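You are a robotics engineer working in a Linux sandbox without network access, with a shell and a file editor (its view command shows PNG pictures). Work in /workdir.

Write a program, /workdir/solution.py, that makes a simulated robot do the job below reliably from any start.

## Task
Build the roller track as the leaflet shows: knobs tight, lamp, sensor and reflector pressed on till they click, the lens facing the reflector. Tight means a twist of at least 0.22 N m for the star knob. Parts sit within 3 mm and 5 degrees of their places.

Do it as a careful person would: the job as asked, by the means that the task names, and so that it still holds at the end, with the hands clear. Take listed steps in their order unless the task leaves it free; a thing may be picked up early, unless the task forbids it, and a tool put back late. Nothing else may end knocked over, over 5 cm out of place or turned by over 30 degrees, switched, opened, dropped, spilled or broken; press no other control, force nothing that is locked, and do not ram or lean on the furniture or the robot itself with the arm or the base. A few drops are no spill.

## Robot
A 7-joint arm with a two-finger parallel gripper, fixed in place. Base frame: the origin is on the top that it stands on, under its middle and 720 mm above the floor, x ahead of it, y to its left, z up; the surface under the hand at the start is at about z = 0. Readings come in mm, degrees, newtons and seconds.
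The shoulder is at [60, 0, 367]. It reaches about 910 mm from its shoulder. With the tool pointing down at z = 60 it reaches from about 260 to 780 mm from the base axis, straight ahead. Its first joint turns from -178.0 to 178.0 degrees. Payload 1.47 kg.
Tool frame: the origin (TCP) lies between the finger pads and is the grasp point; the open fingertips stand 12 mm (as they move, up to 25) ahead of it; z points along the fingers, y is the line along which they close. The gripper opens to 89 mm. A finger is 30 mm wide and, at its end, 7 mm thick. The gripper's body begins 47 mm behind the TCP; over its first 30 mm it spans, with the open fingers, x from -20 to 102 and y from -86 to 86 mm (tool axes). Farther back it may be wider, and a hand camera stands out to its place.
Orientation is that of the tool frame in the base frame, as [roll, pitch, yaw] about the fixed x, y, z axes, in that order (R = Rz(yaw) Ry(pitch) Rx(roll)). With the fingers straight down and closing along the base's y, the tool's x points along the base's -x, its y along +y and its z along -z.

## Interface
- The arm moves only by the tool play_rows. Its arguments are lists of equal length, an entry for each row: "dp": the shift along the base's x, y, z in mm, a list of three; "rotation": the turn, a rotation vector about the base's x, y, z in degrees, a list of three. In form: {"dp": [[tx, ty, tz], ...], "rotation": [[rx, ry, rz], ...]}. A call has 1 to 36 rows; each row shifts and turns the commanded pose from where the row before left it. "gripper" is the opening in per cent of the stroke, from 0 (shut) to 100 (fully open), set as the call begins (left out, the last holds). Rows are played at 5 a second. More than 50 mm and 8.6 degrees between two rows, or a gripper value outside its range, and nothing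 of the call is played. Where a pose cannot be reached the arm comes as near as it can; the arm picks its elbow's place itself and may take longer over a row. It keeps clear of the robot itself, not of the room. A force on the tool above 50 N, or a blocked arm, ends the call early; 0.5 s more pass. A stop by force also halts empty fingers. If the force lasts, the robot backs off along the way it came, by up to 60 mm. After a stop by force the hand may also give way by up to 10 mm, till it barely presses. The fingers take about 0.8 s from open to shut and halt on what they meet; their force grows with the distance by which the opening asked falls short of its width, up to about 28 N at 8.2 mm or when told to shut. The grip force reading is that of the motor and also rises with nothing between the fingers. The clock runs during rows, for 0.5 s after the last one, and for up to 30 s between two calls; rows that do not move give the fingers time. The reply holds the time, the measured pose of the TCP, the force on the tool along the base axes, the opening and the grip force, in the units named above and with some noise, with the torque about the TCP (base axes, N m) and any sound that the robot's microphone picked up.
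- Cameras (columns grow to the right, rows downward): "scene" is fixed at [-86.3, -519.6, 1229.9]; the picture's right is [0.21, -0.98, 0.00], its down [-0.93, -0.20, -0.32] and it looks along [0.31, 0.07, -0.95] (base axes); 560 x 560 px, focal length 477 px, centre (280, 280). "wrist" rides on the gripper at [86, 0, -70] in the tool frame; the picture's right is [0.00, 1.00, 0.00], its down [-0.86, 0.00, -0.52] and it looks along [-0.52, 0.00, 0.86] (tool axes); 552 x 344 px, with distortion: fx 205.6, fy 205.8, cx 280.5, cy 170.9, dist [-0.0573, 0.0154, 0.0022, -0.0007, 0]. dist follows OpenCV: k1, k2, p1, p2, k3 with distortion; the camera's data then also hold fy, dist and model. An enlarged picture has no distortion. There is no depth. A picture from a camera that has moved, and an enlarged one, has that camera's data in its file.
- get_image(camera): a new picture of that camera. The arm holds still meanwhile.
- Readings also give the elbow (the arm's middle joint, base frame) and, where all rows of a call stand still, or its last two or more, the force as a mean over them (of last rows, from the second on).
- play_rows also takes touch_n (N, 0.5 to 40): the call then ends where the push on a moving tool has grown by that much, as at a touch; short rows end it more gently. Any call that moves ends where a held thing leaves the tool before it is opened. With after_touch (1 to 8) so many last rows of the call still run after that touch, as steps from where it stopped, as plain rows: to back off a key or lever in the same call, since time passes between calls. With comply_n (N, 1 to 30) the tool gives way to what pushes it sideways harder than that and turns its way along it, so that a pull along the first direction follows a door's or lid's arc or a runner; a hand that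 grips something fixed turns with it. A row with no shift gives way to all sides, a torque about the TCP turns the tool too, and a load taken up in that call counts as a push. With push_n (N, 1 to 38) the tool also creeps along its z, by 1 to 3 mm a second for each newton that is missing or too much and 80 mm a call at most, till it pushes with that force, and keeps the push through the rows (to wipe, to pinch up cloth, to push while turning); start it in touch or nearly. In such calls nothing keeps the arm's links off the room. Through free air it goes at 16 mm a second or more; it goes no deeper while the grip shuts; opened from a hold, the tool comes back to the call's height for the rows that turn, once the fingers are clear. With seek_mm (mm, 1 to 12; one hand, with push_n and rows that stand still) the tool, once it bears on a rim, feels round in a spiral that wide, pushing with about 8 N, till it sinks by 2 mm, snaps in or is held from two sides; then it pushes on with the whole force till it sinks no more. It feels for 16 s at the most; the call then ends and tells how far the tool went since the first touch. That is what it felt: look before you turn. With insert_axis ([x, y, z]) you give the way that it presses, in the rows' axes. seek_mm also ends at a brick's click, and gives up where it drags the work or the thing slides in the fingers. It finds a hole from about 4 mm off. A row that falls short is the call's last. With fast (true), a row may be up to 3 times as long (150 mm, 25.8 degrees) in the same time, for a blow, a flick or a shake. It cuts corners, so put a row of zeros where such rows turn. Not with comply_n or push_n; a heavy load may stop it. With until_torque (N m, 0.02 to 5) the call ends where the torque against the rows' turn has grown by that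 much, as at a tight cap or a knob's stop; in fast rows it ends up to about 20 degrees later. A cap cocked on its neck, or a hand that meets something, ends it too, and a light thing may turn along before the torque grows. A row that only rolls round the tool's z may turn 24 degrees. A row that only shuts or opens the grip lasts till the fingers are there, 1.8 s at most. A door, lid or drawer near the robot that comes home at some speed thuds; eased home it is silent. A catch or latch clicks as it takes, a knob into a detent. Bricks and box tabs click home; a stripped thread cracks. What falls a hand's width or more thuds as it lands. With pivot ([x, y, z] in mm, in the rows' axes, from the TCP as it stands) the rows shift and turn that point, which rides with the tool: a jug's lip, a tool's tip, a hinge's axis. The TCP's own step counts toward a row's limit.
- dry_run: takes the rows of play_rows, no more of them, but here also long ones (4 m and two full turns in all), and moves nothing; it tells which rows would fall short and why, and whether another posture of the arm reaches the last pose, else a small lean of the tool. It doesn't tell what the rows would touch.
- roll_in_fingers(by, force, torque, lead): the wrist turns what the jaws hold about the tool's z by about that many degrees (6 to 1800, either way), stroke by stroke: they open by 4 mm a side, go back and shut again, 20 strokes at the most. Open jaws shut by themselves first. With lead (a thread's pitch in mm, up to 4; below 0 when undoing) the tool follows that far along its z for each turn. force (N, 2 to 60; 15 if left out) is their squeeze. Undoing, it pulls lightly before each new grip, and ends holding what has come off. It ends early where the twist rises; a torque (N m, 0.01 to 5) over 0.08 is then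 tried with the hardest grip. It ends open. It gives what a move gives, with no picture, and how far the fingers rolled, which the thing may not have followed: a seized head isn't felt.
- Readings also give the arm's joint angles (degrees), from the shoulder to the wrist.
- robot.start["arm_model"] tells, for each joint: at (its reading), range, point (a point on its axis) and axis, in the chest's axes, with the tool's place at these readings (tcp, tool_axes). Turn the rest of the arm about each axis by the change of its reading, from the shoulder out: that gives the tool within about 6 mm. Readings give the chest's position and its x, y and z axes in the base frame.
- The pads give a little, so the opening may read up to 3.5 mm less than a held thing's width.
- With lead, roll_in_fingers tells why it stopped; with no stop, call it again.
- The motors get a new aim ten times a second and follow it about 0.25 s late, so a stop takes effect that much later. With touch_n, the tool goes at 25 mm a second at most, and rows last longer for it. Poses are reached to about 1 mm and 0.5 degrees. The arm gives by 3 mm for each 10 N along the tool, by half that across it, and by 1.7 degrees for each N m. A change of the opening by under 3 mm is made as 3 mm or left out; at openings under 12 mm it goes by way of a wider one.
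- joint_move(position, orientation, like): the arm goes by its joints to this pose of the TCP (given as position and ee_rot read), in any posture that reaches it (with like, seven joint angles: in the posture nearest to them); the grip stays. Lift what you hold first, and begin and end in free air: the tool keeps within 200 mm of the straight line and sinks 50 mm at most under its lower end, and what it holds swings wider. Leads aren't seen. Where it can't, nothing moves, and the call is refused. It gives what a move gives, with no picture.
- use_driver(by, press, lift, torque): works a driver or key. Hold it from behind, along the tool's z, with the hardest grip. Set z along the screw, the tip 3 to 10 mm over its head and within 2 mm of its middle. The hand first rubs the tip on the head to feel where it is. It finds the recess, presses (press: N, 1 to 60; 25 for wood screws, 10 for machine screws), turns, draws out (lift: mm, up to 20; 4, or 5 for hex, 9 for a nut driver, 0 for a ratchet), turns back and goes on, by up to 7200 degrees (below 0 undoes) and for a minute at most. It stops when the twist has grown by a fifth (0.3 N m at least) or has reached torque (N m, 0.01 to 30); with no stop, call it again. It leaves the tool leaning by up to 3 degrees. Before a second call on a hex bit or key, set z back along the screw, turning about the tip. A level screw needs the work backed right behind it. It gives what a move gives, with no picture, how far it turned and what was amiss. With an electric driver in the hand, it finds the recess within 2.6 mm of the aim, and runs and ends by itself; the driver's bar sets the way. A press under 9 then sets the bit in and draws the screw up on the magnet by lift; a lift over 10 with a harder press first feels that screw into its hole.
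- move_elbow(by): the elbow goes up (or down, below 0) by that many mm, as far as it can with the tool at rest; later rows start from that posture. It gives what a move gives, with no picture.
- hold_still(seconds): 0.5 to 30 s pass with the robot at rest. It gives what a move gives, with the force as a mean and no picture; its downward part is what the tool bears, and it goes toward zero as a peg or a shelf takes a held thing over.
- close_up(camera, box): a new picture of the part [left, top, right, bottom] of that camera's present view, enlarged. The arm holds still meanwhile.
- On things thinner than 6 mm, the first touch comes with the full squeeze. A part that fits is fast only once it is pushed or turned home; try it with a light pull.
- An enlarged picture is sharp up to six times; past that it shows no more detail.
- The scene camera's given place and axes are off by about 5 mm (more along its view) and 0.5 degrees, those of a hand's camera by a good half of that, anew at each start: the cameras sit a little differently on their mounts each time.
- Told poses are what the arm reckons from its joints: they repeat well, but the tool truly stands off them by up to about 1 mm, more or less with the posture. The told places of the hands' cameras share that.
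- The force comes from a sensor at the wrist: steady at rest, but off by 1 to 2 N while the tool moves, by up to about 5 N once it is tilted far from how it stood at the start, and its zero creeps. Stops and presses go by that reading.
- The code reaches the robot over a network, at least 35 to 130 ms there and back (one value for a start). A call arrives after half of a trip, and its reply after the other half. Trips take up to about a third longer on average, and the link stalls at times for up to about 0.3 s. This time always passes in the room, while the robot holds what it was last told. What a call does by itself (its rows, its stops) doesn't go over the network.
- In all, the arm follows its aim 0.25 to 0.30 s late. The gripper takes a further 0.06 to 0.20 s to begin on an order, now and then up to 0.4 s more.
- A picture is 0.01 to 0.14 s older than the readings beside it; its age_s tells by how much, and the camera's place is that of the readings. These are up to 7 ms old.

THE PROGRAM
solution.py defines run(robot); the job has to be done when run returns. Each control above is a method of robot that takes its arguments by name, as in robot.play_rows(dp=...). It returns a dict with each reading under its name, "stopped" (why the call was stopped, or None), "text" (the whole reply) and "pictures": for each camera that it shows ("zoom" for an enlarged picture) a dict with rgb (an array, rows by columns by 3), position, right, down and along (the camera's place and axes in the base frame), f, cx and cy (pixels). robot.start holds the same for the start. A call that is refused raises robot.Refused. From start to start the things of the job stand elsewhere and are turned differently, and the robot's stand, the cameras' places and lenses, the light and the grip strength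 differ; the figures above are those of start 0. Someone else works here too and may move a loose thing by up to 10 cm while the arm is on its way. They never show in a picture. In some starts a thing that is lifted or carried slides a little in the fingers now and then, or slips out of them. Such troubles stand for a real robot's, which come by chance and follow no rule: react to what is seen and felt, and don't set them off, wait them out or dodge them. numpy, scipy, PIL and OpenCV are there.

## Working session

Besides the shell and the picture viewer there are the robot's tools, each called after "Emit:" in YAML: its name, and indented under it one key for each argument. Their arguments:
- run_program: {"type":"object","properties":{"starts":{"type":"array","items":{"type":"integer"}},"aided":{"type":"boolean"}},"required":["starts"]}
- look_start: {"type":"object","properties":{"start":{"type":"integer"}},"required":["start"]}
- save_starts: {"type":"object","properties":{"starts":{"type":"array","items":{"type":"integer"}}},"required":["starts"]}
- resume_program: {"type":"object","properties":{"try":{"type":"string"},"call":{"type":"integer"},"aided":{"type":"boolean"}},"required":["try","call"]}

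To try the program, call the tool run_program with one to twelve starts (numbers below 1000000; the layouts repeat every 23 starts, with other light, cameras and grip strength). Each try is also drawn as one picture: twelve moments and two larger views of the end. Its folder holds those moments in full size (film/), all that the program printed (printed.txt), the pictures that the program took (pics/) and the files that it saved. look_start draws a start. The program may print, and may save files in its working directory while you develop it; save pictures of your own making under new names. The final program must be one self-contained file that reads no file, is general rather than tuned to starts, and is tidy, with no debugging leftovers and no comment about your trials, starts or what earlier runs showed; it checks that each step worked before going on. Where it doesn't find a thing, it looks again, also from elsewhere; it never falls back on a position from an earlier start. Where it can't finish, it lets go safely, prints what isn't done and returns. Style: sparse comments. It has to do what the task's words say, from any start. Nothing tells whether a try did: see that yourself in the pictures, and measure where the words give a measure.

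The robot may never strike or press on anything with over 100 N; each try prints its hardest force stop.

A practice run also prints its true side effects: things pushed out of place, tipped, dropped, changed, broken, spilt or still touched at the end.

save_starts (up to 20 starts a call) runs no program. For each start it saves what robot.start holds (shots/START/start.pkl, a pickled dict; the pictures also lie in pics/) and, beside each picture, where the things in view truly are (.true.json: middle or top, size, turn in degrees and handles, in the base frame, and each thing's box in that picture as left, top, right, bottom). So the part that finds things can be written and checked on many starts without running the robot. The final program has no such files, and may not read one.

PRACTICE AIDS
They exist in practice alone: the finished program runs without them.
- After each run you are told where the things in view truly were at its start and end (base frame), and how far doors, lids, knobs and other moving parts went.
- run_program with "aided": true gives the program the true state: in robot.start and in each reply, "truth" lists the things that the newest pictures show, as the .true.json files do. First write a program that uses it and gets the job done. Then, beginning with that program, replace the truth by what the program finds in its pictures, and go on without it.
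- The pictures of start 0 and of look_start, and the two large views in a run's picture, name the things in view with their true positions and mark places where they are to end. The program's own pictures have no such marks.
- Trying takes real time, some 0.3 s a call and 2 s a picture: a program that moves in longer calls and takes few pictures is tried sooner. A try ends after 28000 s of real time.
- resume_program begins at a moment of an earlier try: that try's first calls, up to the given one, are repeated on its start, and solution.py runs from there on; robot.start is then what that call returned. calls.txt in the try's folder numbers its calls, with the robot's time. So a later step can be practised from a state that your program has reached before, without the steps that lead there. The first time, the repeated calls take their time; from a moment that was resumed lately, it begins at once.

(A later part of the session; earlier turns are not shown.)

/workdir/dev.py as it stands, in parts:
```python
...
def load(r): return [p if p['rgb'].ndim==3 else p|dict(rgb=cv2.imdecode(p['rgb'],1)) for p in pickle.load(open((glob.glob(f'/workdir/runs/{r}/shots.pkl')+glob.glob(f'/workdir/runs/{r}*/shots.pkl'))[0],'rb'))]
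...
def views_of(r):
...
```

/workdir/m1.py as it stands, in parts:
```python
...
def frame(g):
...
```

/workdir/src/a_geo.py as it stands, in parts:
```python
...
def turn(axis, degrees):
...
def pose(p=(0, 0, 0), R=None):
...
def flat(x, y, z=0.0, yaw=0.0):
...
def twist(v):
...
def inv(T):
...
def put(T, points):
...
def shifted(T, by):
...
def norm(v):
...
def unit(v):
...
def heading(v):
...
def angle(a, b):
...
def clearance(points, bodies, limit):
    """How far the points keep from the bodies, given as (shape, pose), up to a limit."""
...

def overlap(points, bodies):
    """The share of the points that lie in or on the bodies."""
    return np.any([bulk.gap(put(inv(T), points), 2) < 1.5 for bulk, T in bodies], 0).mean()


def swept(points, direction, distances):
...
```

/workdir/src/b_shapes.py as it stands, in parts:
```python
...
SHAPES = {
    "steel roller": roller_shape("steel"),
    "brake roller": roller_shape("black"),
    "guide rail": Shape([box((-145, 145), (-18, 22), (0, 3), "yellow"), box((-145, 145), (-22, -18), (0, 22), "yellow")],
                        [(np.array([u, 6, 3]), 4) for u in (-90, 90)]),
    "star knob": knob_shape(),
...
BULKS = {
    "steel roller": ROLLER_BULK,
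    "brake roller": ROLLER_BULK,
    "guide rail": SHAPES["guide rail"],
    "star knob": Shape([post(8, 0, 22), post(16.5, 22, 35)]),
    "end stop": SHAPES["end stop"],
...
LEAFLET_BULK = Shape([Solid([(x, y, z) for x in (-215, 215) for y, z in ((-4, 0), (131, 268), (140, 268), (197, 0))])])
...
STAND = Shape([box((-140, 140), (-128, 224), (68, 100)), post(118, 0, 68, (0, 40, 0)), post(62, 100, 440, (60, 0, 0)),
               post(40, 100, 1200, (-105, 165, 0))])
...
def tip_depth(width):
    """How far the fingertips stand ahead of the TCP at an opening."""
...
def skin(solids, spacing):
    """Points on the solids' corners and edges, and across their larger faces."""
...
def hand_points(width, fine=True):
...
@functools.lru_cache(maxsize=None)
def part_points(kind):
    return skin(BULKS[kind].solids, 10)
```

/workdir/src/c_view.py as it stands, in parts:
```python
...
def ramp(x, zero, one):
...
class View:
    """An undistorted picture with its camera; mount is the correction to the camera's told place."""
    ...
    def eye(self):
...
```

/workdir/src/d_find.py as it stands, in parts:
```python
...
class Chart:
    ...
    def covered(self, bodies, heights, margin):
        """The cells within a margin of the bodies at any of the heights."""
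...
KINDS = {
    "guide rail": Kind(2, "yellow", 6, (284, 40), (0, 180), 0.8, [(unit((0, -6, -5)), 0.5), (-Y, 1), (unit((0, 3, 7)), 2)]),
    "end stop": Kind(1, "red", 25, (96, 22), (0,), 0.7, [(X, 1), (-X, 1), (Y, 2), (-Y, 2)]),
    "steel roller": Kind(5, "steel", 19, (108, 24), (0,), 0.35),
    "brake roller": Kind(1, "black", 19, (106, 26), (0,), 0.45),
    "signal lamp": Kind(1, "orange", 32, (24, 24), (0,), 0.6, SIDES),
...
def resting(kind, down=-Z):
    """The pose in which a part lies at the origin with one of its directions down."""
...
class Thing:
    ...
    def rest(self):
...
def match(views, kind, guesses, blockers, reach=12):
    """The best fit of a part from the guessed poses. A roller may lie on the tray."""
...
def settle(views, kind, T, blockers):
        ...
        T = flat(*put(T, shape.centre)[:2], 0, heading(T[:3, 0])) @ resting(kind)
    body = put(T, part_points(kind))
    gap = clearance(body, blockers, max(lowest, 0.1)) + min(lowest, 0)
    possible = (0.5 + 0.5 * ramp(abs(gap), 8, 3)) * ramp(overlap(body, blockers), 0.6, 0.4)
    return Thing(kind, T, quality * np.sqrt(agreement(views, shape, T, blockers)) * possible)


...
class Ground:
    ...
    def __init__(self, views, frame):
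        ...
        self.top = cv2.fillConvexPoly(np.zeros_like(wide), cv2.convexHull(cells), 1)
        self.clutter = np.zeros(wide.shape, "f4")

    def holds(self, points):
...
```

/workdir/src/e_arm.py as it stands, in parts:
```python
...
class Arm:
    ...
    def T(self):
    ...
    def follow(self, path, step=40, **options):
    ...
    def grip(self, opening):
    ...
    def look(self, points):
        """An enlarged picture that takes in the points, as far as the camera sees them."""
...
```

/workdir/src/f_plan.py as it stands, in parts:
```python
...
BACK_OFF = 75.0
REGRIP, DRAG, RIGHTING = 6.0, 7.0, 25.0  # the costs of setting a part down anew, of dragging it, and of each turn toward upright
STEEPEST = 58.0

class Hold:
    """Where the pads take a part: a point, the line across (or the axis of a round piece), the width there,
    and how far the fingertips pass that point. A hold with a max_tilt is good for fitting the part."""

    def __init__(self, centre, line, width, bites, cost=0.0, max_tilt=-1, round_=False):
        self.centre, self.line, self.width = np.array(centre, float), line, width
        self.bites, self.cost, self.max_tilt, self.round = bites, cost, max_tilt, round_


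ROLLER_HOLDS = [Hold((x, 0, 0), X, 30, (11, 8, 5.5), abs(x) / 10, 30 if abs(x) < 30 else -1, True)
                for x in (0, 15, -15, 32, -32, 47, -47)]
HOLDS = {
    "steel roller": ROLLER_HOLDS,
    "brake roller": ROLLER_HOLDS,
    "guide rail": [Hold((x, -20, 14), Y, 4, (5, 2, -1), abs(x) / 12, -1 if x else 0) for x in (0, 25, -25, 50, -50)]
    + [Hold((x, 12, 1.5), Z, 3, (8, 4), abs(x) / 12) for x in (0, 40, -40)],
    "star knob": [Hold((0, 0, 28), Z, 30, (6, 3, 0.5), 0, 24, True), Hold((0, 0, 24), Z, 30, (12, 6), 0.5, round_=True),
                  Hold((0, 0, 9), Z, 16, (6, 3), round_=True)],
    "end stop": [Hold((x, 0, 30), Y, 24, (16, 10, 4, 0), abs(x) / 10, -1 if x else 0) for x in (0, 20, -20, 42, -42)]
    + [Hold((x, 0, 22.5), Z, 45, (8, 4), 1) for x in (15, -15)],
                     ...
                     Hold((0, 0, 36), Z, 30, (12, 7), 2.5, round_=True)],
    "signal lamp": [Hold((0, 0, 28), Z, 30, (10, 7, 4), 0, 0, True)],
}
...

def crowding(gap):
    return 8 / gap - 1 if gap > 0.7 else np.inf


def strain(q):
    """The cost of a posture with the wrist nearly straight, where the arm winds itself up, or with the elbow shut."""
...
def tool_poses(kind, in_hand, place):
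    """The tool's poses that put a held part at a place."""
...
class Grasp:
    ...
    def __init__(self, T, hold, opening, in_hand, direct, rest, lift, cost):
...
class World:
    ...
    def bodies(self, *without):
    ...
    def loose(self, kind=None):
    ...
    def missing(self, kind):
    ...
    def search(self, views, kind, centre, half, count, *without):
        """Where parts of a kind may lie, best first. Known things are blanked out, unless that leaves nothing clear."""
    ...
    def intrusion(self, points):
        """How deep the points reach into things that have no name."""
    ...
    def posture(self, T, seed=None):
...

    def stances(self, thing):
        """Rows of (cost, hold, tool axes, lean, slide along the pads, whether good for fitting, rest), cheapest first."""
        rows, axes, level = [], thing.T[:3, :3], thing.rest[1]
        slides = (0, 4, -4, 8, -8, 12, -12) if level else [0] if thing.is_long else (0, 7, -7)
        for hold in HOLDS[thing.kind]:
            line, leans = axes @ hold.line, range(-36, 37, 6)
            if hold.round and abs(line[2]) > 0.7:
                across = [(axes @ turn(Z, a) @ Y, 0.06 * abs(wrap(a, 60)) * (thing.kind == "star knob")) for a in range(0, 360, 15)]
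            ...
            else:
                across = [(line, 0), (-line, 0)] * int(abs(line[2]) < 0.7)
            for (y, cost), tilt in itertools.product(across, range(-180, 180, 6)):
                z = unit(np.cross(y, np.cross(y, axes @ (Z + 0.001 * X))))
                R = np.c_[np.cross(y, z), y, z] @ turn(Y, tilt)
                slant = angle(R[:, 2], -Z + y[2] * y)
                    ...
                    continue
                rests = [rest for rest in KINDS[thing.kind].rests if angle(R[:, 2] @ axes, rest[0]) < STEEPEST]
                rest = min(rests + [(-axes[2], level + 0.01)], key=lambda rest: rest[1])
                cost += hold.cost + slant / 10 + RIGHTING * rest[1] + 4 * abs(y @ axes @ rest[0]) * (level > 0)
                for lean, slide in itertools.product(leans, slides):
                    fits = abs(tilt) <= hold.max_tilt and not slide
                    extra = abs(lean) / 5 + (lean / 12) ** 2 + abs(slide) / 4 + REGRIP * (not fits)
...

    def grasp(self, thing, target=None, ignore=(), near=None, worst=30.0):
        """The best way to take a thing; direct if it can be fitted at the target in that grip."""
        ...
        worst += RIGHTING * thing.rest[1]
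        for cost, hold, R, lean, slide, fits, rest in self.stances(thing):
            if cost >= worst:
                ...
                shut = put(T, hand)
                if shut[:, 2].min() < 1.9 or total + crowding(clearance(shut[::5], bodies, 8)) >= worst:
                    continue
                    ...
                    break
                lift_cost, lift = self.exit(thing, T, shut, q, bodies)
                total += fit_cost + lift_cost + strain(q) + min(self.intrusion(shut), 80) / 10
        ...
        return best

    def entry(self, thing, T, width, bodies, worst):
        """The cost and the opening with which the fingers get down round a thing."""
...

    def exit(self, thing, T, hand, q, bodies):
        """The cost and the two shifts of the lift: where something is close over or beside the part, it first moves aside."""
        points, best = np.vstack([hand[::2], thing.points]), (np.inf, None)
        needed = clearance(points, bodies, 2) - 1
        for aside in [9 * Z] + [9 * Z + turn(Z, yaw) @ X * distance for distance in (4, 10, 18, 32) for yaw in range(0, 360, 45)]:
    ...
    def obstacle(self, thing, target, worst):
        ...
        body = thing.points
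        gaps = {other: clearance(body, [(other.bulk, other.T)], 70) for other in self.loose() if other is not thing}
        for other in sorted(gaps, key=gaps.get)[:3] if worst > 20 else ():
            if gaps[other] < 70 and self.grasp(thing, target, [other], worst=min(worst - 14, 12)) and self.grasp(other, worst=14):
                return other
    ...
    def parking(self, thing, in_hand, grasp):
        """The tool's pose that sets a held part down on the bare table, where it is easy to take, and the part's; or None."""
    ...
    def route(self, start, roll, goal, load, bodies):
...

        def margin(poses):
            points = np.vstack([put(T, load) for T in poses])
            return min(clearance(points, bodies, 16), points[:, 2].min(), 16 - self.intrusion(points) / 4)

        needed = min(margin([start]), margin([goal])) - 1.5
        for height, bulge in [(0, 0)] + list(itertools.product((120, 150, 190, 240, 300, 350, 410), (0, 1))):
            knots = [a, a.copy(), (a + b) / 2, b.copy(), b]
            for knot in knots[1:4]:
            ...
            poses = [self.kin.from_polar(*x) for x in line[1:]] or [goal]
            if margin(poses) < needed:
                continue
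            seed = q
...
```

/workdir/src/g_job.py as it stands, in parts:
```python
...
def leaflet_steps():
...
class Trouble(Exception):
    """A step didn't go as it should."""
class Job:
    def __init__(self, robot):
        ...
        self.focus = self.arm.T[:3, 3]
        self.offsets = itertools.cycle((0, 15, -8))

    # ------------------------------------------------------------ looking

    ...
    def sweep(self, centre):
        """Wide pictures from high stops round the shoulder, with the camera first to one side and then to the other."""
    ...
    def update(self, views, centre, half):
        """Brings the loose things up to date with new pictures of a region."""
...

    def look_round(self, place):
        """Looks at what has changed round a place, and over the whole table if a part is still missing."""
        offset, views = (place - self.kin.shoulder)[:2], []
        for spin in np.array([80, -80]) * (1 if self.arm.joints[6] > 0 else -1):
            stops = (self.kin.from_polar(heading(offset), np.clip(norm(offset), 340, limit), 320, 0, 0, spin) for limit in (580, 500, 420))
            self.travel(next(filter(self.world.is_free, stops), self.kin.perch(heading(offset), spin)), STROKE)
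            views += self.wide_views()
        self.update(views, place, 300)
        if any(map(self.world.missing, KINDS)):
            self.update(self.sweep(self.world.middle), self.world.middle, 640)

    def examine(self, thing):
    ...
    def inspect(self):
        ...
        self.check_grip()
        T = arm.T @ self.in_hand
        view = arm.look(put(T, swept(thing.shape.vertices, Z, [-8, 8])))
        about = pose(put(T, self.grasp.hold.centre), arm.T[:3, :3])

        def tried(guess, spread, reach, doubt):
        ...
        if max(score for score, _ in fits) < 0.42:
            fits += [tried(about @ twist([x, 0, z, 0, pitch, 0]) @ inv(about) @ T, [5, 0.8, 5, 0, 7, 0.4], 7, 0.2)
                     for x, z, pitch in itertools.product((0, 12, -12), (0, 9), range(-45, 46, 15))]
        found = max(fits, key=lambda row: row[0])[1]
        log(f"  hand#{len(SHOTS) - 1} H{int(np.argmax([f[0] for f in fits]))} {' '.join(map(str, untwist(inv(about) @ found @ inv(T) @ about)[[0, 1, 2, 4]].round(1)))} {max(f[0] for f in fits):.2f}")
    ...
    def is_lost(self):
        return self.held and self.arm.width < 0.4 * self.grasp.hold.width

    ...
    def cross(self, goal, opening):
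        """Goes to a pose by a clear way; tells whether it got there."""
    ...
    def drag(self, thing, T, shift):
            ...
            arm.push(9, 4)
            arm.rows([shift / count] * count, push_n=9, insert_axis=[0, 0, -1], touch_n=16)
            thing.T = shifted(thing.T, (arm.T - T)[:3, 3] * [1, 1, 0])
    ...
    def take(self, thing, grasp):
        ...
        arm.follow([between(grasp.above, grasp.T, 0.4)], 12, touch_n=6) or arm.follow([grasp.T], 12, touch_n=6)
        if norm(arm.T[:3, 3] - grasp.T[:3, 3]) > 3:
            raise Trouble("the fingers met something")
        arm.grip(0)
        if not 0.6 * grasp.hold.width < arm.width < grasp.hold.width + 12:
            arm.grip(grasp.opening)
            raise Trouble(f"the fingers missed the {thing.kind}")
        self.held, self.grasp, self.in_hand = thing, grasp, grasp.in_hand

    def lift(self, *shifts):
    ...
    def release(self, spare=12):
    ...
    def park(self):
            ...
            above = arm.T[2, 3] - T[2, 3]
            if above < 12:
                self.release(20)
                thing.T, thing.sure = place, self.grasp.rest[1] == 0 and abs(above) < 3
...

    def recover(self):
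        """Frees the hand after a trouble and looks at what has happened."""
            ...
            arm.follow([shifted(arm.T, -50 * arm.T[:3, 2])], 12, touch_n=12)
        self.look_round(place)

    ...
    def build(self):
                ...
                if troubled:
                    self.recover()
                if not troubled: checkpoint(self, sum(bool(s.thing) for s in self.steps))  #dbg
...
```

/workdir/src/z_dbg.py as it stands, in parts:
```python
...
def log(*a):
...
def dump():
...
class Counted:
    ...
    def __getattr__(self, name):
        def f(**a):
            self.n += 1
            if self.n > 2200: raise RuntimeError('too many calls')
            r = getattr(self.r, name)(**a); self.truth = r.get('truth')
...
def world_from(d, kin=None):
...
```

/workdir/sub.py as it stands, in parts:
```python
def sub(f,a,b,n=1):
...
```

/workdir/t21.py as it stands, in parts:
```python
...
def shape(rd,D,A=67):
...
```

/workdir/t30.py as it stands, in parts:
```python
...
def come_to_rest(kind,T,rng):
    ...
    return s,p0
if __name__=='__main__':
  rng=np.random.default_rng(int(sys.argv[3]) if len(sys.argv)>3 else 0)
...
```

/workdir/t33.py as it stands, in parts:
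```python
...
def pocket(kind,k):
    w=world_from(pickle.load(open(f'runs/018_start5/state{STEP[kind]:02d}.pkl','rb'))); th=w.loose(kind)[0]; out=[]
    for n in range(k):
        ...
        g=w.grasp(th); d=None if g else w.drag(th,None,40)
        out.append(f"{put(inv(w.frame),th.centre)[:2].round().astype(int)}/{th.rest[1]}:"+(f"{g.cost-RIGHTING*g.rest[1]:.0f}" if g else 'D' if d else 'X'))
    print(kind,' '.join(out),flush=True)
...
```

View /workdir/tmp/a.png

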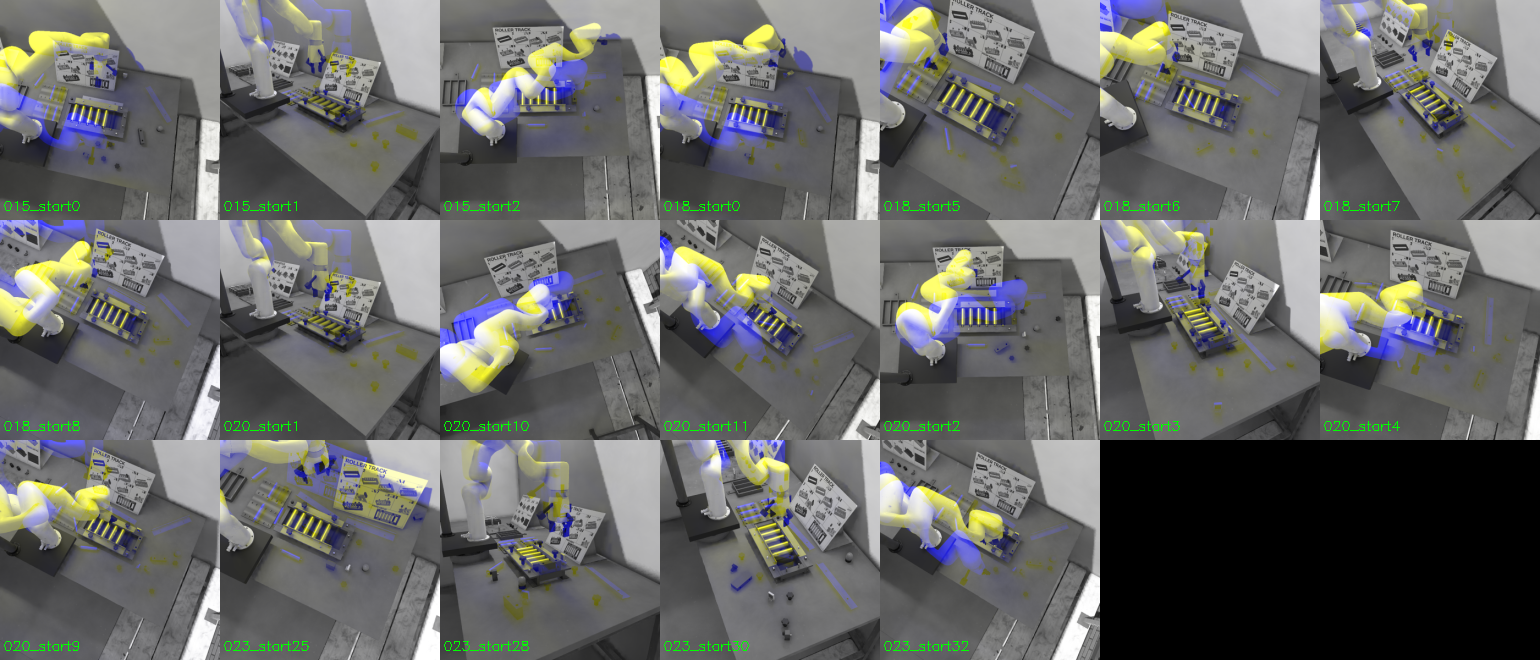

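```bash
cd /workdir && cat > tmp/e1.py <<'E'
import sys; sys.path.insert(0,'/workdir')
from sub import sub
sub('a_geo','''def overlap(points, bodies):
    """The share of the points that lie in or on the bodies."""
    return np.any([bulk.gap(put(inv(T), points), 2) < 1.5 for bulk, T in bodies], 0).mean()
''','''def gaps(points, bodies, limit):
    """How far each point keeps from the bodies, up to a limit."""
    return np.min([bulk.gap(put(inv(T), points), limit) for bulk, T in bodies], 0)
''')
sub('d_find','''    body = put(T, part_points(kind))
    gap = clearance(body, blockers, max(lowest, 0.1)) + min(lowest, 0)
    possible = (0.5 + 0.5 * ramp(abs(gap), 8, 3)) * ramp(overlap(body, blockers), 0.6, 0.4)
''','''    room = gaps(put(T, part_points(kind)), blockers, 9)
    floating, sunk = min(room.min(), lowest), max(-np.percentile(room, 8), 0) + max(-lowest, 0)
    possible = (0.5 + 0.5 * ramp(max(floating, sunk), 8, 3)) * ramp(np.mean(room < 1.5), 0.6, 0.4)
''')
sub('d_find','''        self.clutter = np.zeros(wide.shape, "f4")
''','''        self.top[self.chart.covered([(STAND, np.eye(4))], [84], 0)] = 0
        self.clutter = np.zeros(wide.shape, "f4")
''')
sub('f_plan','''        points, best = np.vstack([hand[::2], thing.points]), (np.inf, None)
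''','''        body = thing.points[gaps(thing.points, bodies, 1) > -1]  # a peg may stand in it
        points, best = np.vstack([hand[::2], body]), (np.inf, None)
''')
sub('f_plan','''        gaps = {other: clearance(body, [(other.bulk, other.T)], 70) for other in self.loose() if other is not thing}
        for other in sorted(gaps, key=gaps.get)[:3] if worst > 20 else ():
            if gaps[other] < 70 and''','''        apart = {other: clearance(body, [(other.bulk, other.T)], 70) for other in self.loose() if other is not thing}
        for other in sorted(apart, key=apart.get)[:3] if worst > 20 else ():
            if apart[other] < 70 and''')
sub('f_plan','''    def __init__(self, centre, line, width, bites, cost=0.0, max_tilt=-1, round_=False):
        self.centre, self.line, self.width = np.array(centre, float), line, width
        self.bites, self.cost, self.max_tilt, self.round = bites, cost, max_tilt, round_
''','''    def __init__(self, centre, line, width, bites, cost=0.0, max_tilt=-1, round_=False, rough=False):
        self.centre, self.line, self.width = np.array(centre, float), line, width
        self.bites, self.cost, self.max_tilt, self.round, self.rough = bites, cost, max_tilt, round_, rough
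        self.least = 8 if rough else 0.6 * width
''')
sub('f_plan','''def crowding(gap):''','''def rough_holds(thing, yaw):
    """Holds across a small part's whole outline, for where it lies wedged; it may turn as the fingers shut."""
    for way in [] if thing.is_long else yaw + np.arange(0, 180, 15):
        line = turn(Z, way) @ X @ thing.T[:3, :3]
        reach = (thing.shape.vertices - thing.shape.centre) @ line
        centre = thing.shape.centre + line * (reach.max() + reach.min()) / 2
        yield Hold(centre, line, np.ptp(reach), (12, 7, 3, -1, -5), ROUGH, rough=True)


def crowding(gap):''')
sub('f_plan','''STEEPEST = 58.0''','''ROUGH = 11.0
STEEPEST = 58.0''')
sub('f_plan','''        slides = (0, 4, -4, 8, -8, 12, -12) if level else [0] if thing.is_long else (0, 7, -7)
        for hold in HOLDS[thing.kind]:
            line, leans = axes @ hold.line, range(-36, 37, 6)
            if hold.round and''','''        for hold in [*HOLDS[thing.kind], *rough_holds(thing, heading(self.frame[:3, 0]))]:
            line, leans, tilts = axes @ hold.line, range(-36, 37, 6), range(-180, 180, 6)
            slides = (0, 4, -4, 8, -8, 12, -12) if level else [0] if thing.is_long else (0, 7, -7)
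            if hold.rough:
                across, leans, tilts = [(line, 0), (-line, 0)], (0, 12, -12), range(-48, 49, 12)
                slides = (0, 4, -4, 8, -8, 12, -12)
            elif hold.round and''')
sub('f_plan','''            for (y, cost), tilt in itertools.product(across, range(-180, 180, 6)):
                z = unit(np.cross(y, np.cross(y, axes @ (Z + 0.001 * X))))
''','''            for (y, cost), tilt in itertools.product(across, tilts):
                z = -Z if hold.rough else unit(np.cross(y, np.cross(y, axes @ (Z + 0.001 * X))))
''')
sub('f_plan','''                rest = min(rests + [(-axes[2], level + 0.01)], key=lambda rest: rest[1])
''','''                rest = min(rests * (not hold.rough) + [(-axes[2], level + 0.01)], key=lambda rest: rest[1])
''')
sub('f_plan','''        def margin(poses):
            points = np.vstack([put(T, load) for T in poses])
            return min(clearance(points, bodies, 16), points[:, 2].min(), 16 - self.intrusion(points) / 4)

        needed = min(margin([start]), margin([goal])) - 1.5
        for height, bulge in [(0, 0)] + list(itertools.product((120, 150, 190, 240, 300, 350, 410), (0, 1))):
''','''        def margins(poses):
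            points = np.vstack([put(T, load) for T in poses])
            return np.array([min(clearance(points, bodies, 16), points[:, 2].min(), 16 - self.intrusion(points) / 4),
                             clearance(points, [body for body in bodies if body[0] is LEAFLET_BULK], 45)])

        needed = np.minimum(margins([start]), margins([goal])) - 1.5
        ways = [(0, 0), *itertools.product((120, 150, 190, 240, 300, 350, 410), (0, 1))]
        for berth, (height, bulge) in itertools.product((45, 14), ways):
''')
sub('f_plan','''            if margin(poses) < needed:
''','''            if np.any(margins(poses) < np.minimum(needed, (16, berth))):
''')
sub('g_job','''        self.offsets = itertools.cycle((0, 15, -8))
''','''        self.offsets = itertools.cycle((0, 15, -8))
        self.unfound = 0
''')
sub('g_job','''    def look_round(self, place):
        """Looks at what has changed round a place, and over the whole table if a part is still missing."""
        offset, views = (place - self.kin.shoulder)[:2], []
''','''    def look_round(self, place, step):
        """Looks at what has changed round a place, and over the whole table for a part that is newly missed or now needed."""
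        world, offset, views = self.world, (place - self.kin.shoulder)[:2], []
''')
sub('g_job','''next(filter(self.world.is_free, stops)''','''next(filter(world.is_free, stops)''')
sub('g_job','''        if any(map(self.world.missing, KINDS)):
            self.update(self.sweep(self.world.middle), self.world.middle, 640)
''','''        if sum(map(world.missing, KINDS)) > self.unfound or (step and not world.loose(step.kind)):
            self.update(self.sweep(world.middle), world.middle, 640)
        self.unfound = sum(map(world.missing, KINDS))
''')
sub('g_job','''        T = arm.T @ self.in_hand
        view = arm.look(put(T, swept(thing.shape.vertices, Z, [-8, 8])))
''','''        thing.T = T = arm.T @ self.in_hand
        if self.grasp.hold.rough:
            return
        view = arm.look(put(T, swept(thing.shape.vertices, Z, [-8, 8])))
''')
sub('g_job','''            fits += [tried(about @ twist([x, 0, z, 0, pitch, 0]) @ inv(about) @ T, [5, 0.8, 5, 0, 7, 0.4], 7, 0.2)
                     for x, z, pitch in itertools.product((0, 12, -12), (0, 9), range(-45, 46, 15))]
''','''            slides = range(-48, 49, 12) if thing.is_long else (0, 12, -12)
            view = arm.look(swept(put(T, thing.shape.vertices), arm.T[:3, 0], slides))
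            fits += [tried(about @ twist([x, 0, z, 0, pitch, 0]) @ inv(about) @ T, [5, 0.8, 5, 0, 7, 0.4], 7, 0.2)
                     for x, z, pitch in itertools.product(slides, (0, 9), range(-45, 46, 15))]
''')
sub('g_job','''self.arm.width < 0.4 * self.grasp.hold.width''','''self.arm.width < 0.65 * self.grasp.hold.least''')
sub('g_job','''touch_n=16)''','''touch_n=28)''')
sub('g_job','''        if norm(arm.T[:3, 3] - grasp.T[:3, 3]) > 3:
            raise Trouble("the fingers met something")
        arm.grip(0)
        if not 0.6 * grasp.hold.width < arm.width < grasp.hold.width + 12:
            arm.grip(grasp.opening)
            raise Trouble(f"the fingers missed the {thing.kind}")
        self.held, self.grasp, self.in_hand = thing, grasp, grasp.in_hand
''','''        short = norm(arm.T[:3, 3] - grasp.T[:3, 3])
        if short > (3 if grasp.direct else 9):
            raise Trouble("the fingers met something")
        arm.grip(0)
        if not grasp.hold.least < arm.width < grasp.hold.width + 12:
            arm.grip(grasp.opening)
            raise Trouble(f"the fingers missed the {thing.kind}")
        self.held, self.grasp, self.in_hand = thing, grasp, shifted(grasp.in_hand, Z * short * (short > 2))
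''')
sub('g_job','''            if above < 12:
''','''            if above < 12 + 15 * self.grasp.hold.rough:
''')
sub('g_job','''    def recover(self):''','''    def recover(self, step):''')
sub('g_job','''        self.look_round(place)''','''        self.look_round(place, step)''')
sub('g_job','''self.recover()''','''self.recover(step)''')
sub('z_dbg','self.n > 2200','self.n > 1500')
E
python3 tmp/e1.py && cat > t35.py <<'E'
from t30 import *
def case(run,state,kind,pic):
    w=world_from(pickle.load(open(f'runs/{run}/state{state:02d}.pkl','rb'))); V=views_of(run)
    return w,V
import re
def examined(run,kind,c):
    # picture numbers of the last examination near c
    last=None;out=[]
    for l in open(f'runs/{run}/log.txt'):
        if '# picture' in l: last=int(l.split()[-1])
        m=re.match(r'  examined '+kind+r' \[([^\]]*)\]',l)
        if m and norm(np.array(m.group(1).split(),float)-c)<20: out.append(last)
    return out
for run,state,kind,c in (('023_start30',8,'star knob',(318,-296,55)),('023_start25',11,'star knob',(384,-331,14)),('023_start28',13,'reflector',(368,-460,75))):
    w=world_from(pickle.load(open(f'runs/{run}/state{state:02d}.pkl','rb'))); V=views_of(run); c=np.array(c,float)
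    th=min(w.loose(kind),key=lambda t:norm(t.centre-c)); best=None
    for k in examined(run,kind,c)[:3]:
        f=w.search(V[k-2:k+1],kind,c,80,2,th); print(run,k,[(t.centre.round(),round(t.score,2)) for t in f])
        if f and (best is None or f[0].score>best.score): best=f[0]
    th.T=best.T; pickle.dump(th.T,open(f'tmp/T_{run}.pkl','wb'))
    step=leaflet_steps()[state]
    t=time.time(); g=w.grasp(th,w.frame@step.place); print('  grasp',g and (round(g.cost-RIGHTING*g.rest[1],1),g.hold.rough,g.hold.centre,g.T[:3,2],g.opening,g.lift,g.direct),round(time.time()-t,1))
E
OMP_NUM_THREADS=1 python3 t35.py & (sed -i 's/f"{g.cost-RIGHTING\*g.rest\[1\]:.0f}"/f"{g.cost-RIGHTING*g.rest[1]:.0f}"+"r"*g.hold.rough/' t33.py; time OMP_NUM_THREADS=1 timeout 550 python3 t33.py); wait
```

```text
(np.float64(42.697510573911316), array([ 0.,  0., 28.]), array([-0.14,  0.03, -0.99]), 52, (array([-0., -4.,  9.]), array([-0., -4., 75.])))
star knob [150  36]/1:X [156  36]/2:20 [160  -8]/1:27r [173  19]/1:X [155  22]/1:X [167  39]/1:X [163   7]/1:X [162 -11]/1:X [158  12]/1:X [152 -16]/2:X
reflector [160  17]/1:X [167  -7]/1:X [151  26]/1:X [162  -7]/1:X [170 -24]/0:20 [160  -9]/0:25r [171  35]/0:X [168 -16]/1:X [176  36]/1:X [164  41]/0:X
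light sensor [157   3]/1:X [153   0]/1:X [153 -10]/1:X [182  27]/1:X [172   0]/1:X [168  29]/0:X [178  -2]/1:X [178 -18]/1:X [158 -14]/1:X [154  -9]/1:X
Still running in the background as job /tmp/bash_jobs.1000/32a86ab09d9b (pid 7929).
real	9m10.013s
user	9m0.285s
sys	0m0.147s
```

```bash
sleep 20; cat /tmp/bash_jobs.1000/32a86ab09d9b/stdout | tail -12; cat /tmp/bash_jobs.1000/32a86ab09d9b/stderr | tail; ps aux | grep python | head; free -g
```

```text
(np.float64(42.697510573911316), array([ 0.,  0., 28.]), array([-0.14,  0.03, -0.99]), 52, (array([-0., -4.,  9.]), array([-0., -4., 75.])))
star knob [150  36]/1:X [156  36]/2:20 [160  -8]/1:27r [173  19]/1:X [155  22]/1:X [167  39]/1:X [163   7]/1:X [162 -11]/1:X [158  12]/1:X [152 -16]/2:X
reflector [160  17]/1:X [167  -7]/1:X [151  26]/1:X [162  -7]/1:X [170 -24]/0:20 [160  -9]/0:25r [171  35]/0:X [168 -16]/1:X [176  36]/1:X [164  41]/0:X
light sensor [157   3]/1:X [153   0]/1:X [153 -10]/1:X [182  27]/1:X [172   0]/1:X [168  29]/0:X [178  -2]/1:X [178 -18]/1:X [158 -14]/1:X [154  -9]/1:X

real	9m10.013s
user	9m0.285s
sys	0m0.147s
agent     7960  0.0  0.0   4320  2648 ?        S    16:52   0:00 grep python
               total        used        free      shared  buff/cache   available
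Mem:               3           2           0           0           0           0
Swap:              0           0           0
```

```bash
cd /workdir && kill -- -$(cat /tmp/bash_jobs.1000/32a86ab09d9b/pid); sleep 1; cat >> dev.py <<'E'
class Lazy:
    def __init__(self,run): self.S=pickle.load(open(f'/workdir/runs/{run}/shots.pkl','rb'))
    def __getitem__(self,k):
        if isinstance(k,slice): return [self[i] for i in range(*k.indices(len(self.S)))]
        p=self.S[k]; v=View(p|dict(rgb=cv2.imdecode(p['rgb'],1)),p['mount'],p['tool'],p['width']); v.table=p['table']; return v
E
sed -i 's/views_of(run)/Lazy(run)/' t35.py; time OMP_NUM_THREADS=1 timeout 400 python3 -u t35.py
```

```text
023_start30 85 [(array([ 319., -296.,   55.]), np.float64(0.88)), (array([ 305., -300.,   76.]), np.float64(0.49))]
023_start30 92 [(array([ 319., -296.,   55.]), np.float64(0.88)), (array([ 276., -302.,  114.]), np.float64(0.1))]
023_start30 99 [(array([ 319., -296.,   55.]), np.float64(0.88)), (array([ 279., -301.,  119.]), np.float64(0.1))]
  grasp None 27.3
023_start25 454 [(array([ 384., -332.,   12.]), np.float64(0.61)), (array([ 411., -372.,   22.]), np.float64(0.21))]
023_start25 505 [(array([ 362., -381.,  100.]), np.float64(0.42)), (array([ 421., -371.,   10.]), np.float64(0.16)), (array([ 446., -391.,   -8.]), np.float64(0.16)), (array([ 450., -393.,   -5.]), np.float64(0.09))]
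023_start25 512 [(array([ 362., -381.,  101.]), np.float64(0.42)), (array([ 421., -371.,   14.]), np.float64(0.12)), (array([ 440., -392.,   -1.]), np.float64(0.08)), (array([ 443., -391.,   -4.]), np.float64(0.05))]
  grasp (np.float64(28.6), True, array([-1.67,  1.67, 19.18]), array([-0.41, -0.  , -0.91]), 61, (array([32.,  0.,  9.]), array([32.,  0., 75.])), False) 12.5
023_start28 137 [(array([ 367., -458.,   80.]), np.float64(0.49)), (array([ 367., -458.,   80.]), np.float64(0.49)), (array([ 370., -466.,   27.]), np.float64(0.46)), (array([ 311., -490.,  106.]), np.float64(0.11))]
023_start28 158 [(array([ 367., -458.,   80.]), np.float64(0.48)), (array([ 370., -461.,   29.]), np.float64(0.47)), (array([ 369., -458.,   87.]), np.float64(0.35)), (array([ 310., -490.,  106.]), np.float64(0.11))]
023_start28 165 [(array([ 367., -458.,   80.]), np.float64(0.47)), (array([ 370., -465.,   29.]), np.float64(0.41)), (array([ 369., -458.,   88.]), np.float64(0.31)), (array([ 311., -489.,  104.]), np.float64(0.1))]
real	6m40.021s
user	6m33.605s
sys	0m0.459s
```

```bash
cd /workdir && cat > t36.py <<'E'
from t30 import *
import sys
def why(w,th,n=100000,only_rough=True):
    bodies=[b for b in w.bodies(th) if norm(put(b[1], b[0].centre) - th.centre) < b[0].radius + 380]; C=collections.Counter(); ex={}
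    rows=[r for r in w.stances(th) if r[1].rough or not only_rough][:n]
    for cost,hold,R,lean,slide,fits,rest in rows:
        square,hand=pose(put(th.T,hold.centre),R),hand_points(round(hold.width))
        for bite in hold.bites:
            offset=pose((slide,0,bite-tip_depth(hold.width))); T,in_hand=square@pose(R=turn(X,lean))@offset,inv(square@offset)@th.T; shut=put(T,hand)
            if shut[:,2].min()<1.9: C['table']+=1; continue
            c=clearance(shut[::5],bodies,8)
            if c<=.7: C['shut']+=1; continue
            drop=max(0,1.9-put(tool_poses(th.kind,in_hand,resting(th.kind,rest[0]))[0],hand)[:,2].min())
            if drop>6: C['drop']+=1; continue
            if clearance(hand_points(round(hold.width)+9),[(th.shape,in_hand)],2)<1.4: C['own']+=1; continue
            f,o=w.entry(th,T,hold.width,bodies,30)
            if o is None: C['entry']+=1; continue
            q=w.posture(T)
            if q is None or w.posture(shifted(T,-BACK_OFF*T[:3,2]),q) is None: C['ik']+=1; continue
            if C['exit']>15: C['exit?']+=1; continue
            l,_=w.exit(th,T,shut,q,bodies)
            if l==np.inf: C['exit']+=1; ex=(T,shut,q,bodies); continue
            C['ok']+=1
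            if C['ok']<4: print('   ok',round(cost-RIGHTING*rest[1],1),bite,round(f,1),round(l,1),round(strain(q),1))
            if C['ok']>5: return C,ex
    return C,ex
if __name__=='__main__':
  for run,state,kind,c in (('023_start30',8,'star knob',(318,-296,55)),('023_start28',13,'reflector',(368,-460,75))):
    w=world_from(pickle.load(open(f'runs/{run}/state{state:02d}.pkl','rb'))); th=min(w.loose(kind),key=lambda t:norm(t.centre-np.array(c))); th.T=pickle.load(open(f'tmp/T_{run}.pkl','rb'))
    C,ex=why(w,th,1500 if kind=='star knob' else 10,kind=='star knob'); print(C)
    if ex:
        T,shut,q,bodies=ex; g=gaps(th.points,bodies,3); print(np.sort(g)[:12]); body=th.points[g>-1]
        print([round(clearance(body+Z*h,bodies,7),1) for h in range(0,40,3)],[round(clearance(shut+Z*h,bodies,7),1) for h in range(0,40,3)])
E
time OMP_NUM_THREADS=1 timeout 200 python3 -u t36.py
```

```text
   ok 17.0 -5 7.4 1.2 0.3
   ok 17.0 -5 7.4 1.2 0.3
   ok 18.0 -5 7.9 1.2 0.8
Counter({'shut': 143, 'ok': 6, 'entry': 1})
Counter({'exit?': 20, 'exit': 16, 'ik': 4})
[-0.88  0.09  0.4   0.81  0.82  0.84  0.84  0.85  0.88  0.89  0.9   0.91]
[np.float64(-0.9), np.float64(-3.9), np.float64(-5.4), np.float64(-5.1), np.float64(-2.1), np.float64(0.8), np.float64(3.8), np.float64(6.8), 7, 7, 7, 7, 7, 7] [7, 7, 7, 7, 7, 7, 7, 7, 7, 7, 7, 7, 7, 7]
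real	0m4.539s
user	0m3.736s
sys	0m0.159s
```

```bash
cd /workdir && cat > tmp/e2.py <<'E'
import sys; sys.path.insert(0,'/workdir')
from sub import sub
sub('f_plan','gaps(thing.points, bodies, 1) > -1]','gaps(thing.points, bodies, 1) > 0]')
sub('f_plan','''    """Holds across a small part's whole outline, for where it lies wedged; it may turn as the fingers shut."""
    for way in [] if thing.is_long else yaw + np.arange(0, 180, 15):
        line = turn(Z, way) @ X @ thing.T[:3, :3]
        reach = (thing.shape.vertices - thing.shape.centre) @ line
        centre = thing.shape.centre + line * (reach.max() + reach.min()) / 2
        yield Hold(centre, line, np.ptp(reach), (12, 7, 3, -1, -5), ROUGH, rough=True)
''','''    """Holds across the top of a small part's outline, for where it lies wedged; it may turn as the fingers shut."""
    points = skin(thing.shape.solids, 4)
    depths = (points @ thing.T[2, :3]).max() - points @ thing.T[2, :3]
    for way, depth in [] if thing.is_long else itertools.product(yaw + np.arange(0, 180, 15), (26, 19, 13, 8)):
        axes = thing.T[:3, :3].T @ turn(Z, way)
        top = points[depths < depth] @ axes
        low, high = top.min(0), top.max(0)
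        yield Hold(axes @ (low + high) / 2, axes[:, 0], high[0] - low[0], [depth / 2], ROUGH + (26 - depth) / 3, rough=True)
''')
sub('f_plan','near=None, worst=30.0','near=None, worst=36.0')
E
python3 tmp/e2.py; cat > t37.py <<'E'
from t36 import *
rng=np.random.default_rng(0)
for kind in sys.argv[1].split(','):
    kind=[k for k in TRUE if kind in k][0]
    w=world_from(pickle.load(open(f'runs/018_start5/state{STEP[kind]:02d}.pkl','rb'))); th=w.loose(kind)[0]
    for n in range(int(sys.argv[2])):
        while True:
            down=([-Z]+TRUE[kind])[rng.integers(len(TRUE[kind])+1)]
            th.T=w.frame@flat(rng.uniform(150,185),rng.uniform(-50,50),0,rng.uniform(0,360))@resting(kind,down)
            if clearance(th.points,w.bodies(th),3)>0: break
        P=put(inv(w.frame),th.points); print(kind,P.min(0).round(),P.max(0).round(),dict(why(w,th)[0]))
E
(OMP_NUM_THREADS=1 timeout 200 python3 -u t36.py;  OMP_NUM_THREADS=1 timeout 200 python3 -u t37.py knob 6) > tmp/o1 & OMP_NUM_THREADS=1 timeout 200 python3 -u t37.py sensor 5; wait; cat tmp/o1
```

```text
   ok 20.3 9.5 7.9 7.5 0.8
   ok 20.3 9.5 7.9 7.5 0.0
   ok 23.0 4.0 2.5 1.4 0.9
light sensor [145. -36.   0.] [176.  20.  40.] {'shut': 3646, 'entry': 15, 'ok': 6, 'own': 4, 'table': 436}
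light sensor [148.  -9.   0.] [200.  45.  22.] {'table': 13152, 'shut': 4990, 'entry': 2}
light sensor [136. -19.   0.] [185.  35.  22.] {'table': 13184, 'shut': 4952, 'entry': 8}
light sensor [136. -39.   0.] [187.  16.  40.] {'shut': 15405, 'entry': 27, 'exit': 16, 'table': 2692, 'ik': 2, 'exit?': 2}
light sensor [150. -53.   0.] [202.   2.  22.] {'table': 13152, 'shut': 4992}
   ok 21.3 6.5 3.0 0.8 0.5
   ok 21.3 6.5 3.0 0.8 0.2
Counter({'shut': 1496, 'entry': 2, 'ok': 2})
   ok 0.0 15 0.2 6.3 0.6
   ok 0.0 11 -0.1 6.3 0.6
   ok 0.0 7 -0.1 6.3 0.6
Counter({'ok': 6})
star knob [130.  17.  -2.] [166.  56.  32.] {'shut': 10718, 'table': 7426}
   ok 26.7 6.5 8.5 15.7 0.1
   ok 26.9 6.5 8.5 15.7 0.0
   ok 28.4 4.0 5.1 15.7 0.1
star knob [140.  20.  -0.] [173.  53.  35.] {'shut': 14436, 'entry': 62, 'table': 3624, 'own': 2, 'ik': 10, 'ok': 5, 'exit': 5}
   ok 20.5 9.5 2.8 10.5 1.1
   ok 20.5 9.5 2.8 10.5 0.0
   ok 21.3 9.5 2.3 17.3 0.8
star knob [141. -26.  -2.] [176.  13.  32.] {'shut': 687, 'entry': 6, 'table': 868, 'ok': 6}
star knob [150.   3.  -2.] [192.  38.  35.] {'shut': 11909, 'entry': 98, 'table': 6092, 'exit': 16, 'ik': 9, 'exit?': 17, 'own': 3}
star knob [139.   2.  -2.] [174.  41.  32.] {'shut': 10640, 'table': 7436, 'entry': 44, 'exit': 16, 'ik': 7, 'exit?': 1}
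star knob [148.  23.  -2.] [189.  58.  35.] {'shut': 12051, 'table': 6092, 'entry': 1}
```

```bash
cd /workdir && cat > tmp/e3.py <<'E'
import sys; sys.path.insert(0,'/workdir')
from sub import sub
sub('f_plan','''    and how far the fingertips pass that point. A hold with a max_tilt is good for fitting the part."""

    def __init__(self, centre, line, width, bites, cost=0.0, max_tilt=-1, round_=False, rough=False):
        self.centre, self.line, self.width = np.array(centre, float), line, width
        self.bites, self.cost, self.max_tilt, self.round, self.rough = bites, cost, max_tilt, round_, rough
        self.least = 8 if rough else 0.6 * width
''','''    and how far the fingertips pass that point. A hold with a max_tilt is good for fitting the part.
    Its style is "flat", "round", "rough" (the part may turn as the fingers shut) or "scrape" (they slide on the table)."""

    def __init__(self, centre, line, width, bites, cost=0.0, max_tilt=-1, style="flat"):
        self.centre, self.line, self.width = np.array(centre, float), line, width
        self.bites, self.cost, self.max_tilt, self.style = bites, cost, max_tilt, style
        self.least = 8 if style == "rough" else 0.6 * width
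        self.floor = -2 if style == "scrape" else 1.9
''')
s=open('/workdir/src/f_plan.py').read()
s=s.replace('round_=True','style="round"').replace('else -1, True)','else -1, "round")').replace('0, 24, True)','0, 24, "round")').replace('0, 0, True)','0, 0, "round")').replace('rough=True','style="rough"')
s=s.replace('hold.rough','hold.style == "rough"').replace('(not hold.style == "rough")','(hold.style != "rough")').replace('hold.round','hold.style == "round"')
open('/workdir/src/f_plan.py','w').write(s)
s=open('/workdir/src/g_job.py').read()
s=s.replace('15 * self.grasp.hold.rough','15 * (self.grasp.hold.style == "rough")').replace('hold.rough','hold.style == "rough"')
open('/workdir/src/g_job.py','w').write(s)
sub('f_plan','''    + [Hold((x, 12, 1.5), Z, 3, (8, 4), abs(x) / 12) for x in (0, 40, -40)],
''','''    + [Hold((x, 12, 1.5), Z, 3, (8, 4), abs(x) / 12) for x in (0, 40, -40)]
    + [Hold((x, 0, 3), Y, 44, (8, 4), 2 + abs(x) / 12) for x in (0, 30, -30)]
    + [Hold((x, 0, 5.5), unit((0, 4, -1)), 45.4, [1.3], 5 + abs(x) / 12, style="scrape") for x in (0, 30, -30)],
''')
sub('f_plan','''    """Holds across the top of a small part's outline, for where it lies wedged; it may turn as the fingers shut."""
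    points = skin(thing.shape.solids, 4)
''','''    """Holds across the top of a small part's outline, for where it lies wedged."""
    points = part_points(thing.kind, True)
''')
sub('b_shapes','''def part_points(kind):
    return skin(BULKS[kind].solids, 10)''','''def part_points(kind, fine=False):
    return skin(SHAPES[kind].solids, 4) if fine else skin(BULKS[kind].solids, 10)''')
sub('f_plan','''    points = part_points(thing.kind, True)
    depths = (points @ thing.T[2, :3]).max() - points @ thing.T[2, :3]
    for way, depth in [] if thing.is_long else itertools.product(yaw + np.arange(0, 180, 15), (26, 19, 13, 8)):
''','''    if thing.is_long:
        return
    points = part_points(thing.kind, True)
    depths = (points @ thing.T[2, :3]).max() - points @ thing.T[2, :3]
    for way, depth in itertools.product(yaw + np.arange(0, 180, 15), (26, 19, 13, 8)):
''')
sub('f_plan','''                across = [(line, 0), (-line, 0)] * int(abs(line[2]) < 0.7)
''','''                across = [(line, 0), (-line, 0)] * int(abs(line[2]) < 0.7)
                leans = [0] if hold.style == "scrape" else leans
''')
sub('f_plan','''                rests = [rest for rest in KINDS[thing.kind].rests if angle(R[:, 2] @ axes, rest[0]) < STEEPEST]
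                rest = min(rests * (hold.style != "rough") + [(-axes[2], level + 0.01)], key=lambda rest: rest[1])
                cost += hold.cost + slant / 10 + RIGHTING * rest[1] + 4 * abs(y @ axes @ rest[0]) * (level > 0)
                for lean, slide in itertools.product(leans, slides):
''','''                reach = {"rough": 0, "scrape": STEEPEST + 7}.get(hold.style, STEEPEST)
                rests = [rest for rest in KINDS[thing.kind].rests if reach and angle(R[:, 2] @ axes, rest[0]) < reach]
                rest = min(rests + [(-axes[2], level + 0.01)], key=lambda rest: rest[1])
                cost += hold.cost + slant / 10 + RIGHTING * rest[1] + 4 * abs(y @ axes @ rest[0]) * (level > 0)
                for lean, slide in itertools.product(leans, slides) if cost < worst else ():
''')
sub('f_plan','''    def stances(self, thing):''','''    def stances(self, thing, worst):''')
sub('f_plan','''in self.stances(thing):''','''in self.stances(thing, worst):''')
sub('f_plan','''if shut[:, 2].min() < 1.9 or''','''if shut[:, 2].min() < hold.floor or''')
sub('f_plan','''self.exit(thing, T, shut, q, bodies)''','''self.exit(thing, T, shut, q, bodies, 0.15 * (hold.style == "rough"))''')
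sub('f_plan','''    def exit(self, thing, T, hand, q, bodies):
        """The cost and the two shifts of the lift: where something is close over or beside the part, it first moves aside."""
        body = thing.points[gaps(thing.points, bodies, 1) > 0]  # a peg may stand in it
''','''    def exit(self, thing, T, hand, q, bodies, give):
        """The cost and the two shifts of the lift: where something is close over or beside the part, it first moves aside."""
        body = thing.points + give * (thing.centre - thing.points)
        body = body[gaps(body, bodies, 1) > 0]  # a peg may stand in it
''')
sub('d_find','''(-Y, 1), (unit((0, 3, 7)), 2)]''','''(-Y, 1), (unit((0, -7, 6)), 1.5), (unit((0, 3, 7)), 2)]''')
sub('g_job','''        short = norm(arm.T[:3, 3] - grasp.T[:3, 3])
''','''        short = norm(arm.T[:3, 3] - grasp.T[:3, 3])
        if grasp.hold.style == "scrape" and not arm.state["stopped"]:
            arm.follow([shifted(arm.T, -7 * Z)], 1.5, touch_n=2)
''')
sub('g_job','''                self.release(20)''','''                self.release(20 if abs(T[2, 1]) < 0.7 else 6)''')
E
python3 tmp/e3.py; sed -i 's/g.hold.rough/(g.hold.style=="rough")/' t33.py t35.py; sed -i 's/r\[1\].rough/r[1].style=="rough"/; s/w.stances(th)/w.stances(th,200)/; s/w.exit(th,T,shut,q,bodies)/w.exit(th,T,shut,q,bodies,.15*(hold.style=="rough"))/; s/<1.9: C/<hold.floor: C/' t36.py; cat > t38.py <<'E'
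from t30 import *
w=world_from(pickle.load(open('runs/022_start30/state07.pkl','rb'))); th=w.loose('guide rail')[0]; kind=th.kind; rng=np.random.default_rng(0)
th.T=flat(455.6,-268,0,-87)@resting(kind,unit((0,19,40))); target=w.frame@leaflet_steps()[7].place
for n in range(5):
    t=time.time(); g=w.grasp(th,target); print(th.centre,th.T[2,:3],g and (round(g.cost-RIGHTING*g.rest[1],1),g.hold.style,g.hold.centre,g.T[:3,2],g.opening,g.rest,g.direct,put(g.T,hand_points(round(g.hold.width)))[:,2].min()),round(time.time()-t))
    if g is None or g.direct: break
    plan=w.parking(th,g.in_hand,g); print('  park',plan and (plan[0][:3,3],plan[0][:3,2],put(plan[0],hand_points(round(g.hold.width)))[:,2].min()),round(time.time()-t))
    th.T=come_to_rest(kind,plan[1],rng)
E
OMP_NUM_THREADS=1 timeout 300 python3 -u t35.py > tmp/o1 & OMP_NUM_THREADS=1 timeout 300 python3 -u t38.py; wait; grep grasp tmp/o1; grep -n -E "TROUBLE|STEP 7|INJECT" runs/022_start30/log.txt | head -8; sed -n '490,500p' runs/022_start30/calls.txt; grep -A3 'STEP 7' runs/022_start30/log.txt | cut -c1-100
```

```text
[ 455.6  -268.      2.21] [ 0.   -0.43 -0.9 ] (np.float64(21.3), 'flat', array([0., 0., 3.]), array([ 0.02,  0.  , -1.  ]), 66, (array([ 0.  , -0.76,  0.65]), 1.5), False, np.float64(4.714465849803197)) 7
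  park (array([ -16.64, -509.79,   41.72]), array([-0.76, -0.  , -0.65]), np.float64(4.437313821126004)) 12
[ -37.87 -507.89   22.  ] [0. 1. 0.] (np.float64(8.5), 'flat', array([ 0. , 12. ,  1.5]), array([-0., -0., -1.]), 25, (array([ 0.  , -0.77, -0.64]), 0.5), False, np.float64(26.000000007952327)) 0
  park (array([ -11.94, -499.81,   39.74]), array([-0.64,  0.  , -0.77]), np.float64(15.492462434208981)) 6
[ -36.39 -495.9    11.  ] [ 0. -0.  1.] (np.float64(1.6), 'flat', array([  0., -20.,  14.]), array([ 0.,  0., -1.]), 26, (array([-0., -0., -1.]), 0), np.True_, np.float64(8.985002507515535)) 1
  grasp (np.float64(25.0), True, array([-1.75, -5.19,  3.21]), array([ 0.,  0., -1.]), 47, (array([0., 4., 9.]), array([ 0.,  4., 75.])), False) 19.6
  grasp (np.float64(30.0), True, array([-7.06, -6.54, 20.57]), array([-0.41, -0.  , -0.91]), 68, (array([32.,  0.,  9.]), array([32.,  0., 75.])), False) 13.3
  grasp (np.float64(7.1), False, array([ 0. ,  0.1, 41. ]), array([-0., -0., -1.]), 31, (array([0., 0., 9.]), array([ 0.,  0., 75.])), np.True_) 1.6
103:INJECT end stop 1 17
107:TROUBLE the end stop slipped out
344:INJECT guide rail 4 7
348:TROUBLE the guide rail slipped out
397:INJECT guide rail 6 14
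401:TROUBLE the guide rail slipped out
494:STEP 7 guide rail calls 345 t 627.6
495:TROUBLE there is no way to grip the guide rail
490 1060.0 s hold_still
491 1060.0 s close_up
492 1064.0 s play_rows
493 1065.0 s move_elbow
494 1066.1 s hold_still
495 1066.1 s close_up
496 1097.9 s play_rows
STEP 7 guide rail calls 345 t 627.6
TROUBLE there is no way to grip the guide rail
    . 659.6 play_ [110.1 21.9 174.5] {'gripper': 100.0} p[452.5 -269.4 319.5] r[-179.7 0.2 -114.2] F
    . 660.7 hold_  {'seconds': 0.5} p[452.5 -269.7 320.4] r[-179.7 0.2 -114.2] F[0.54 -0.11 -0.17] T
```

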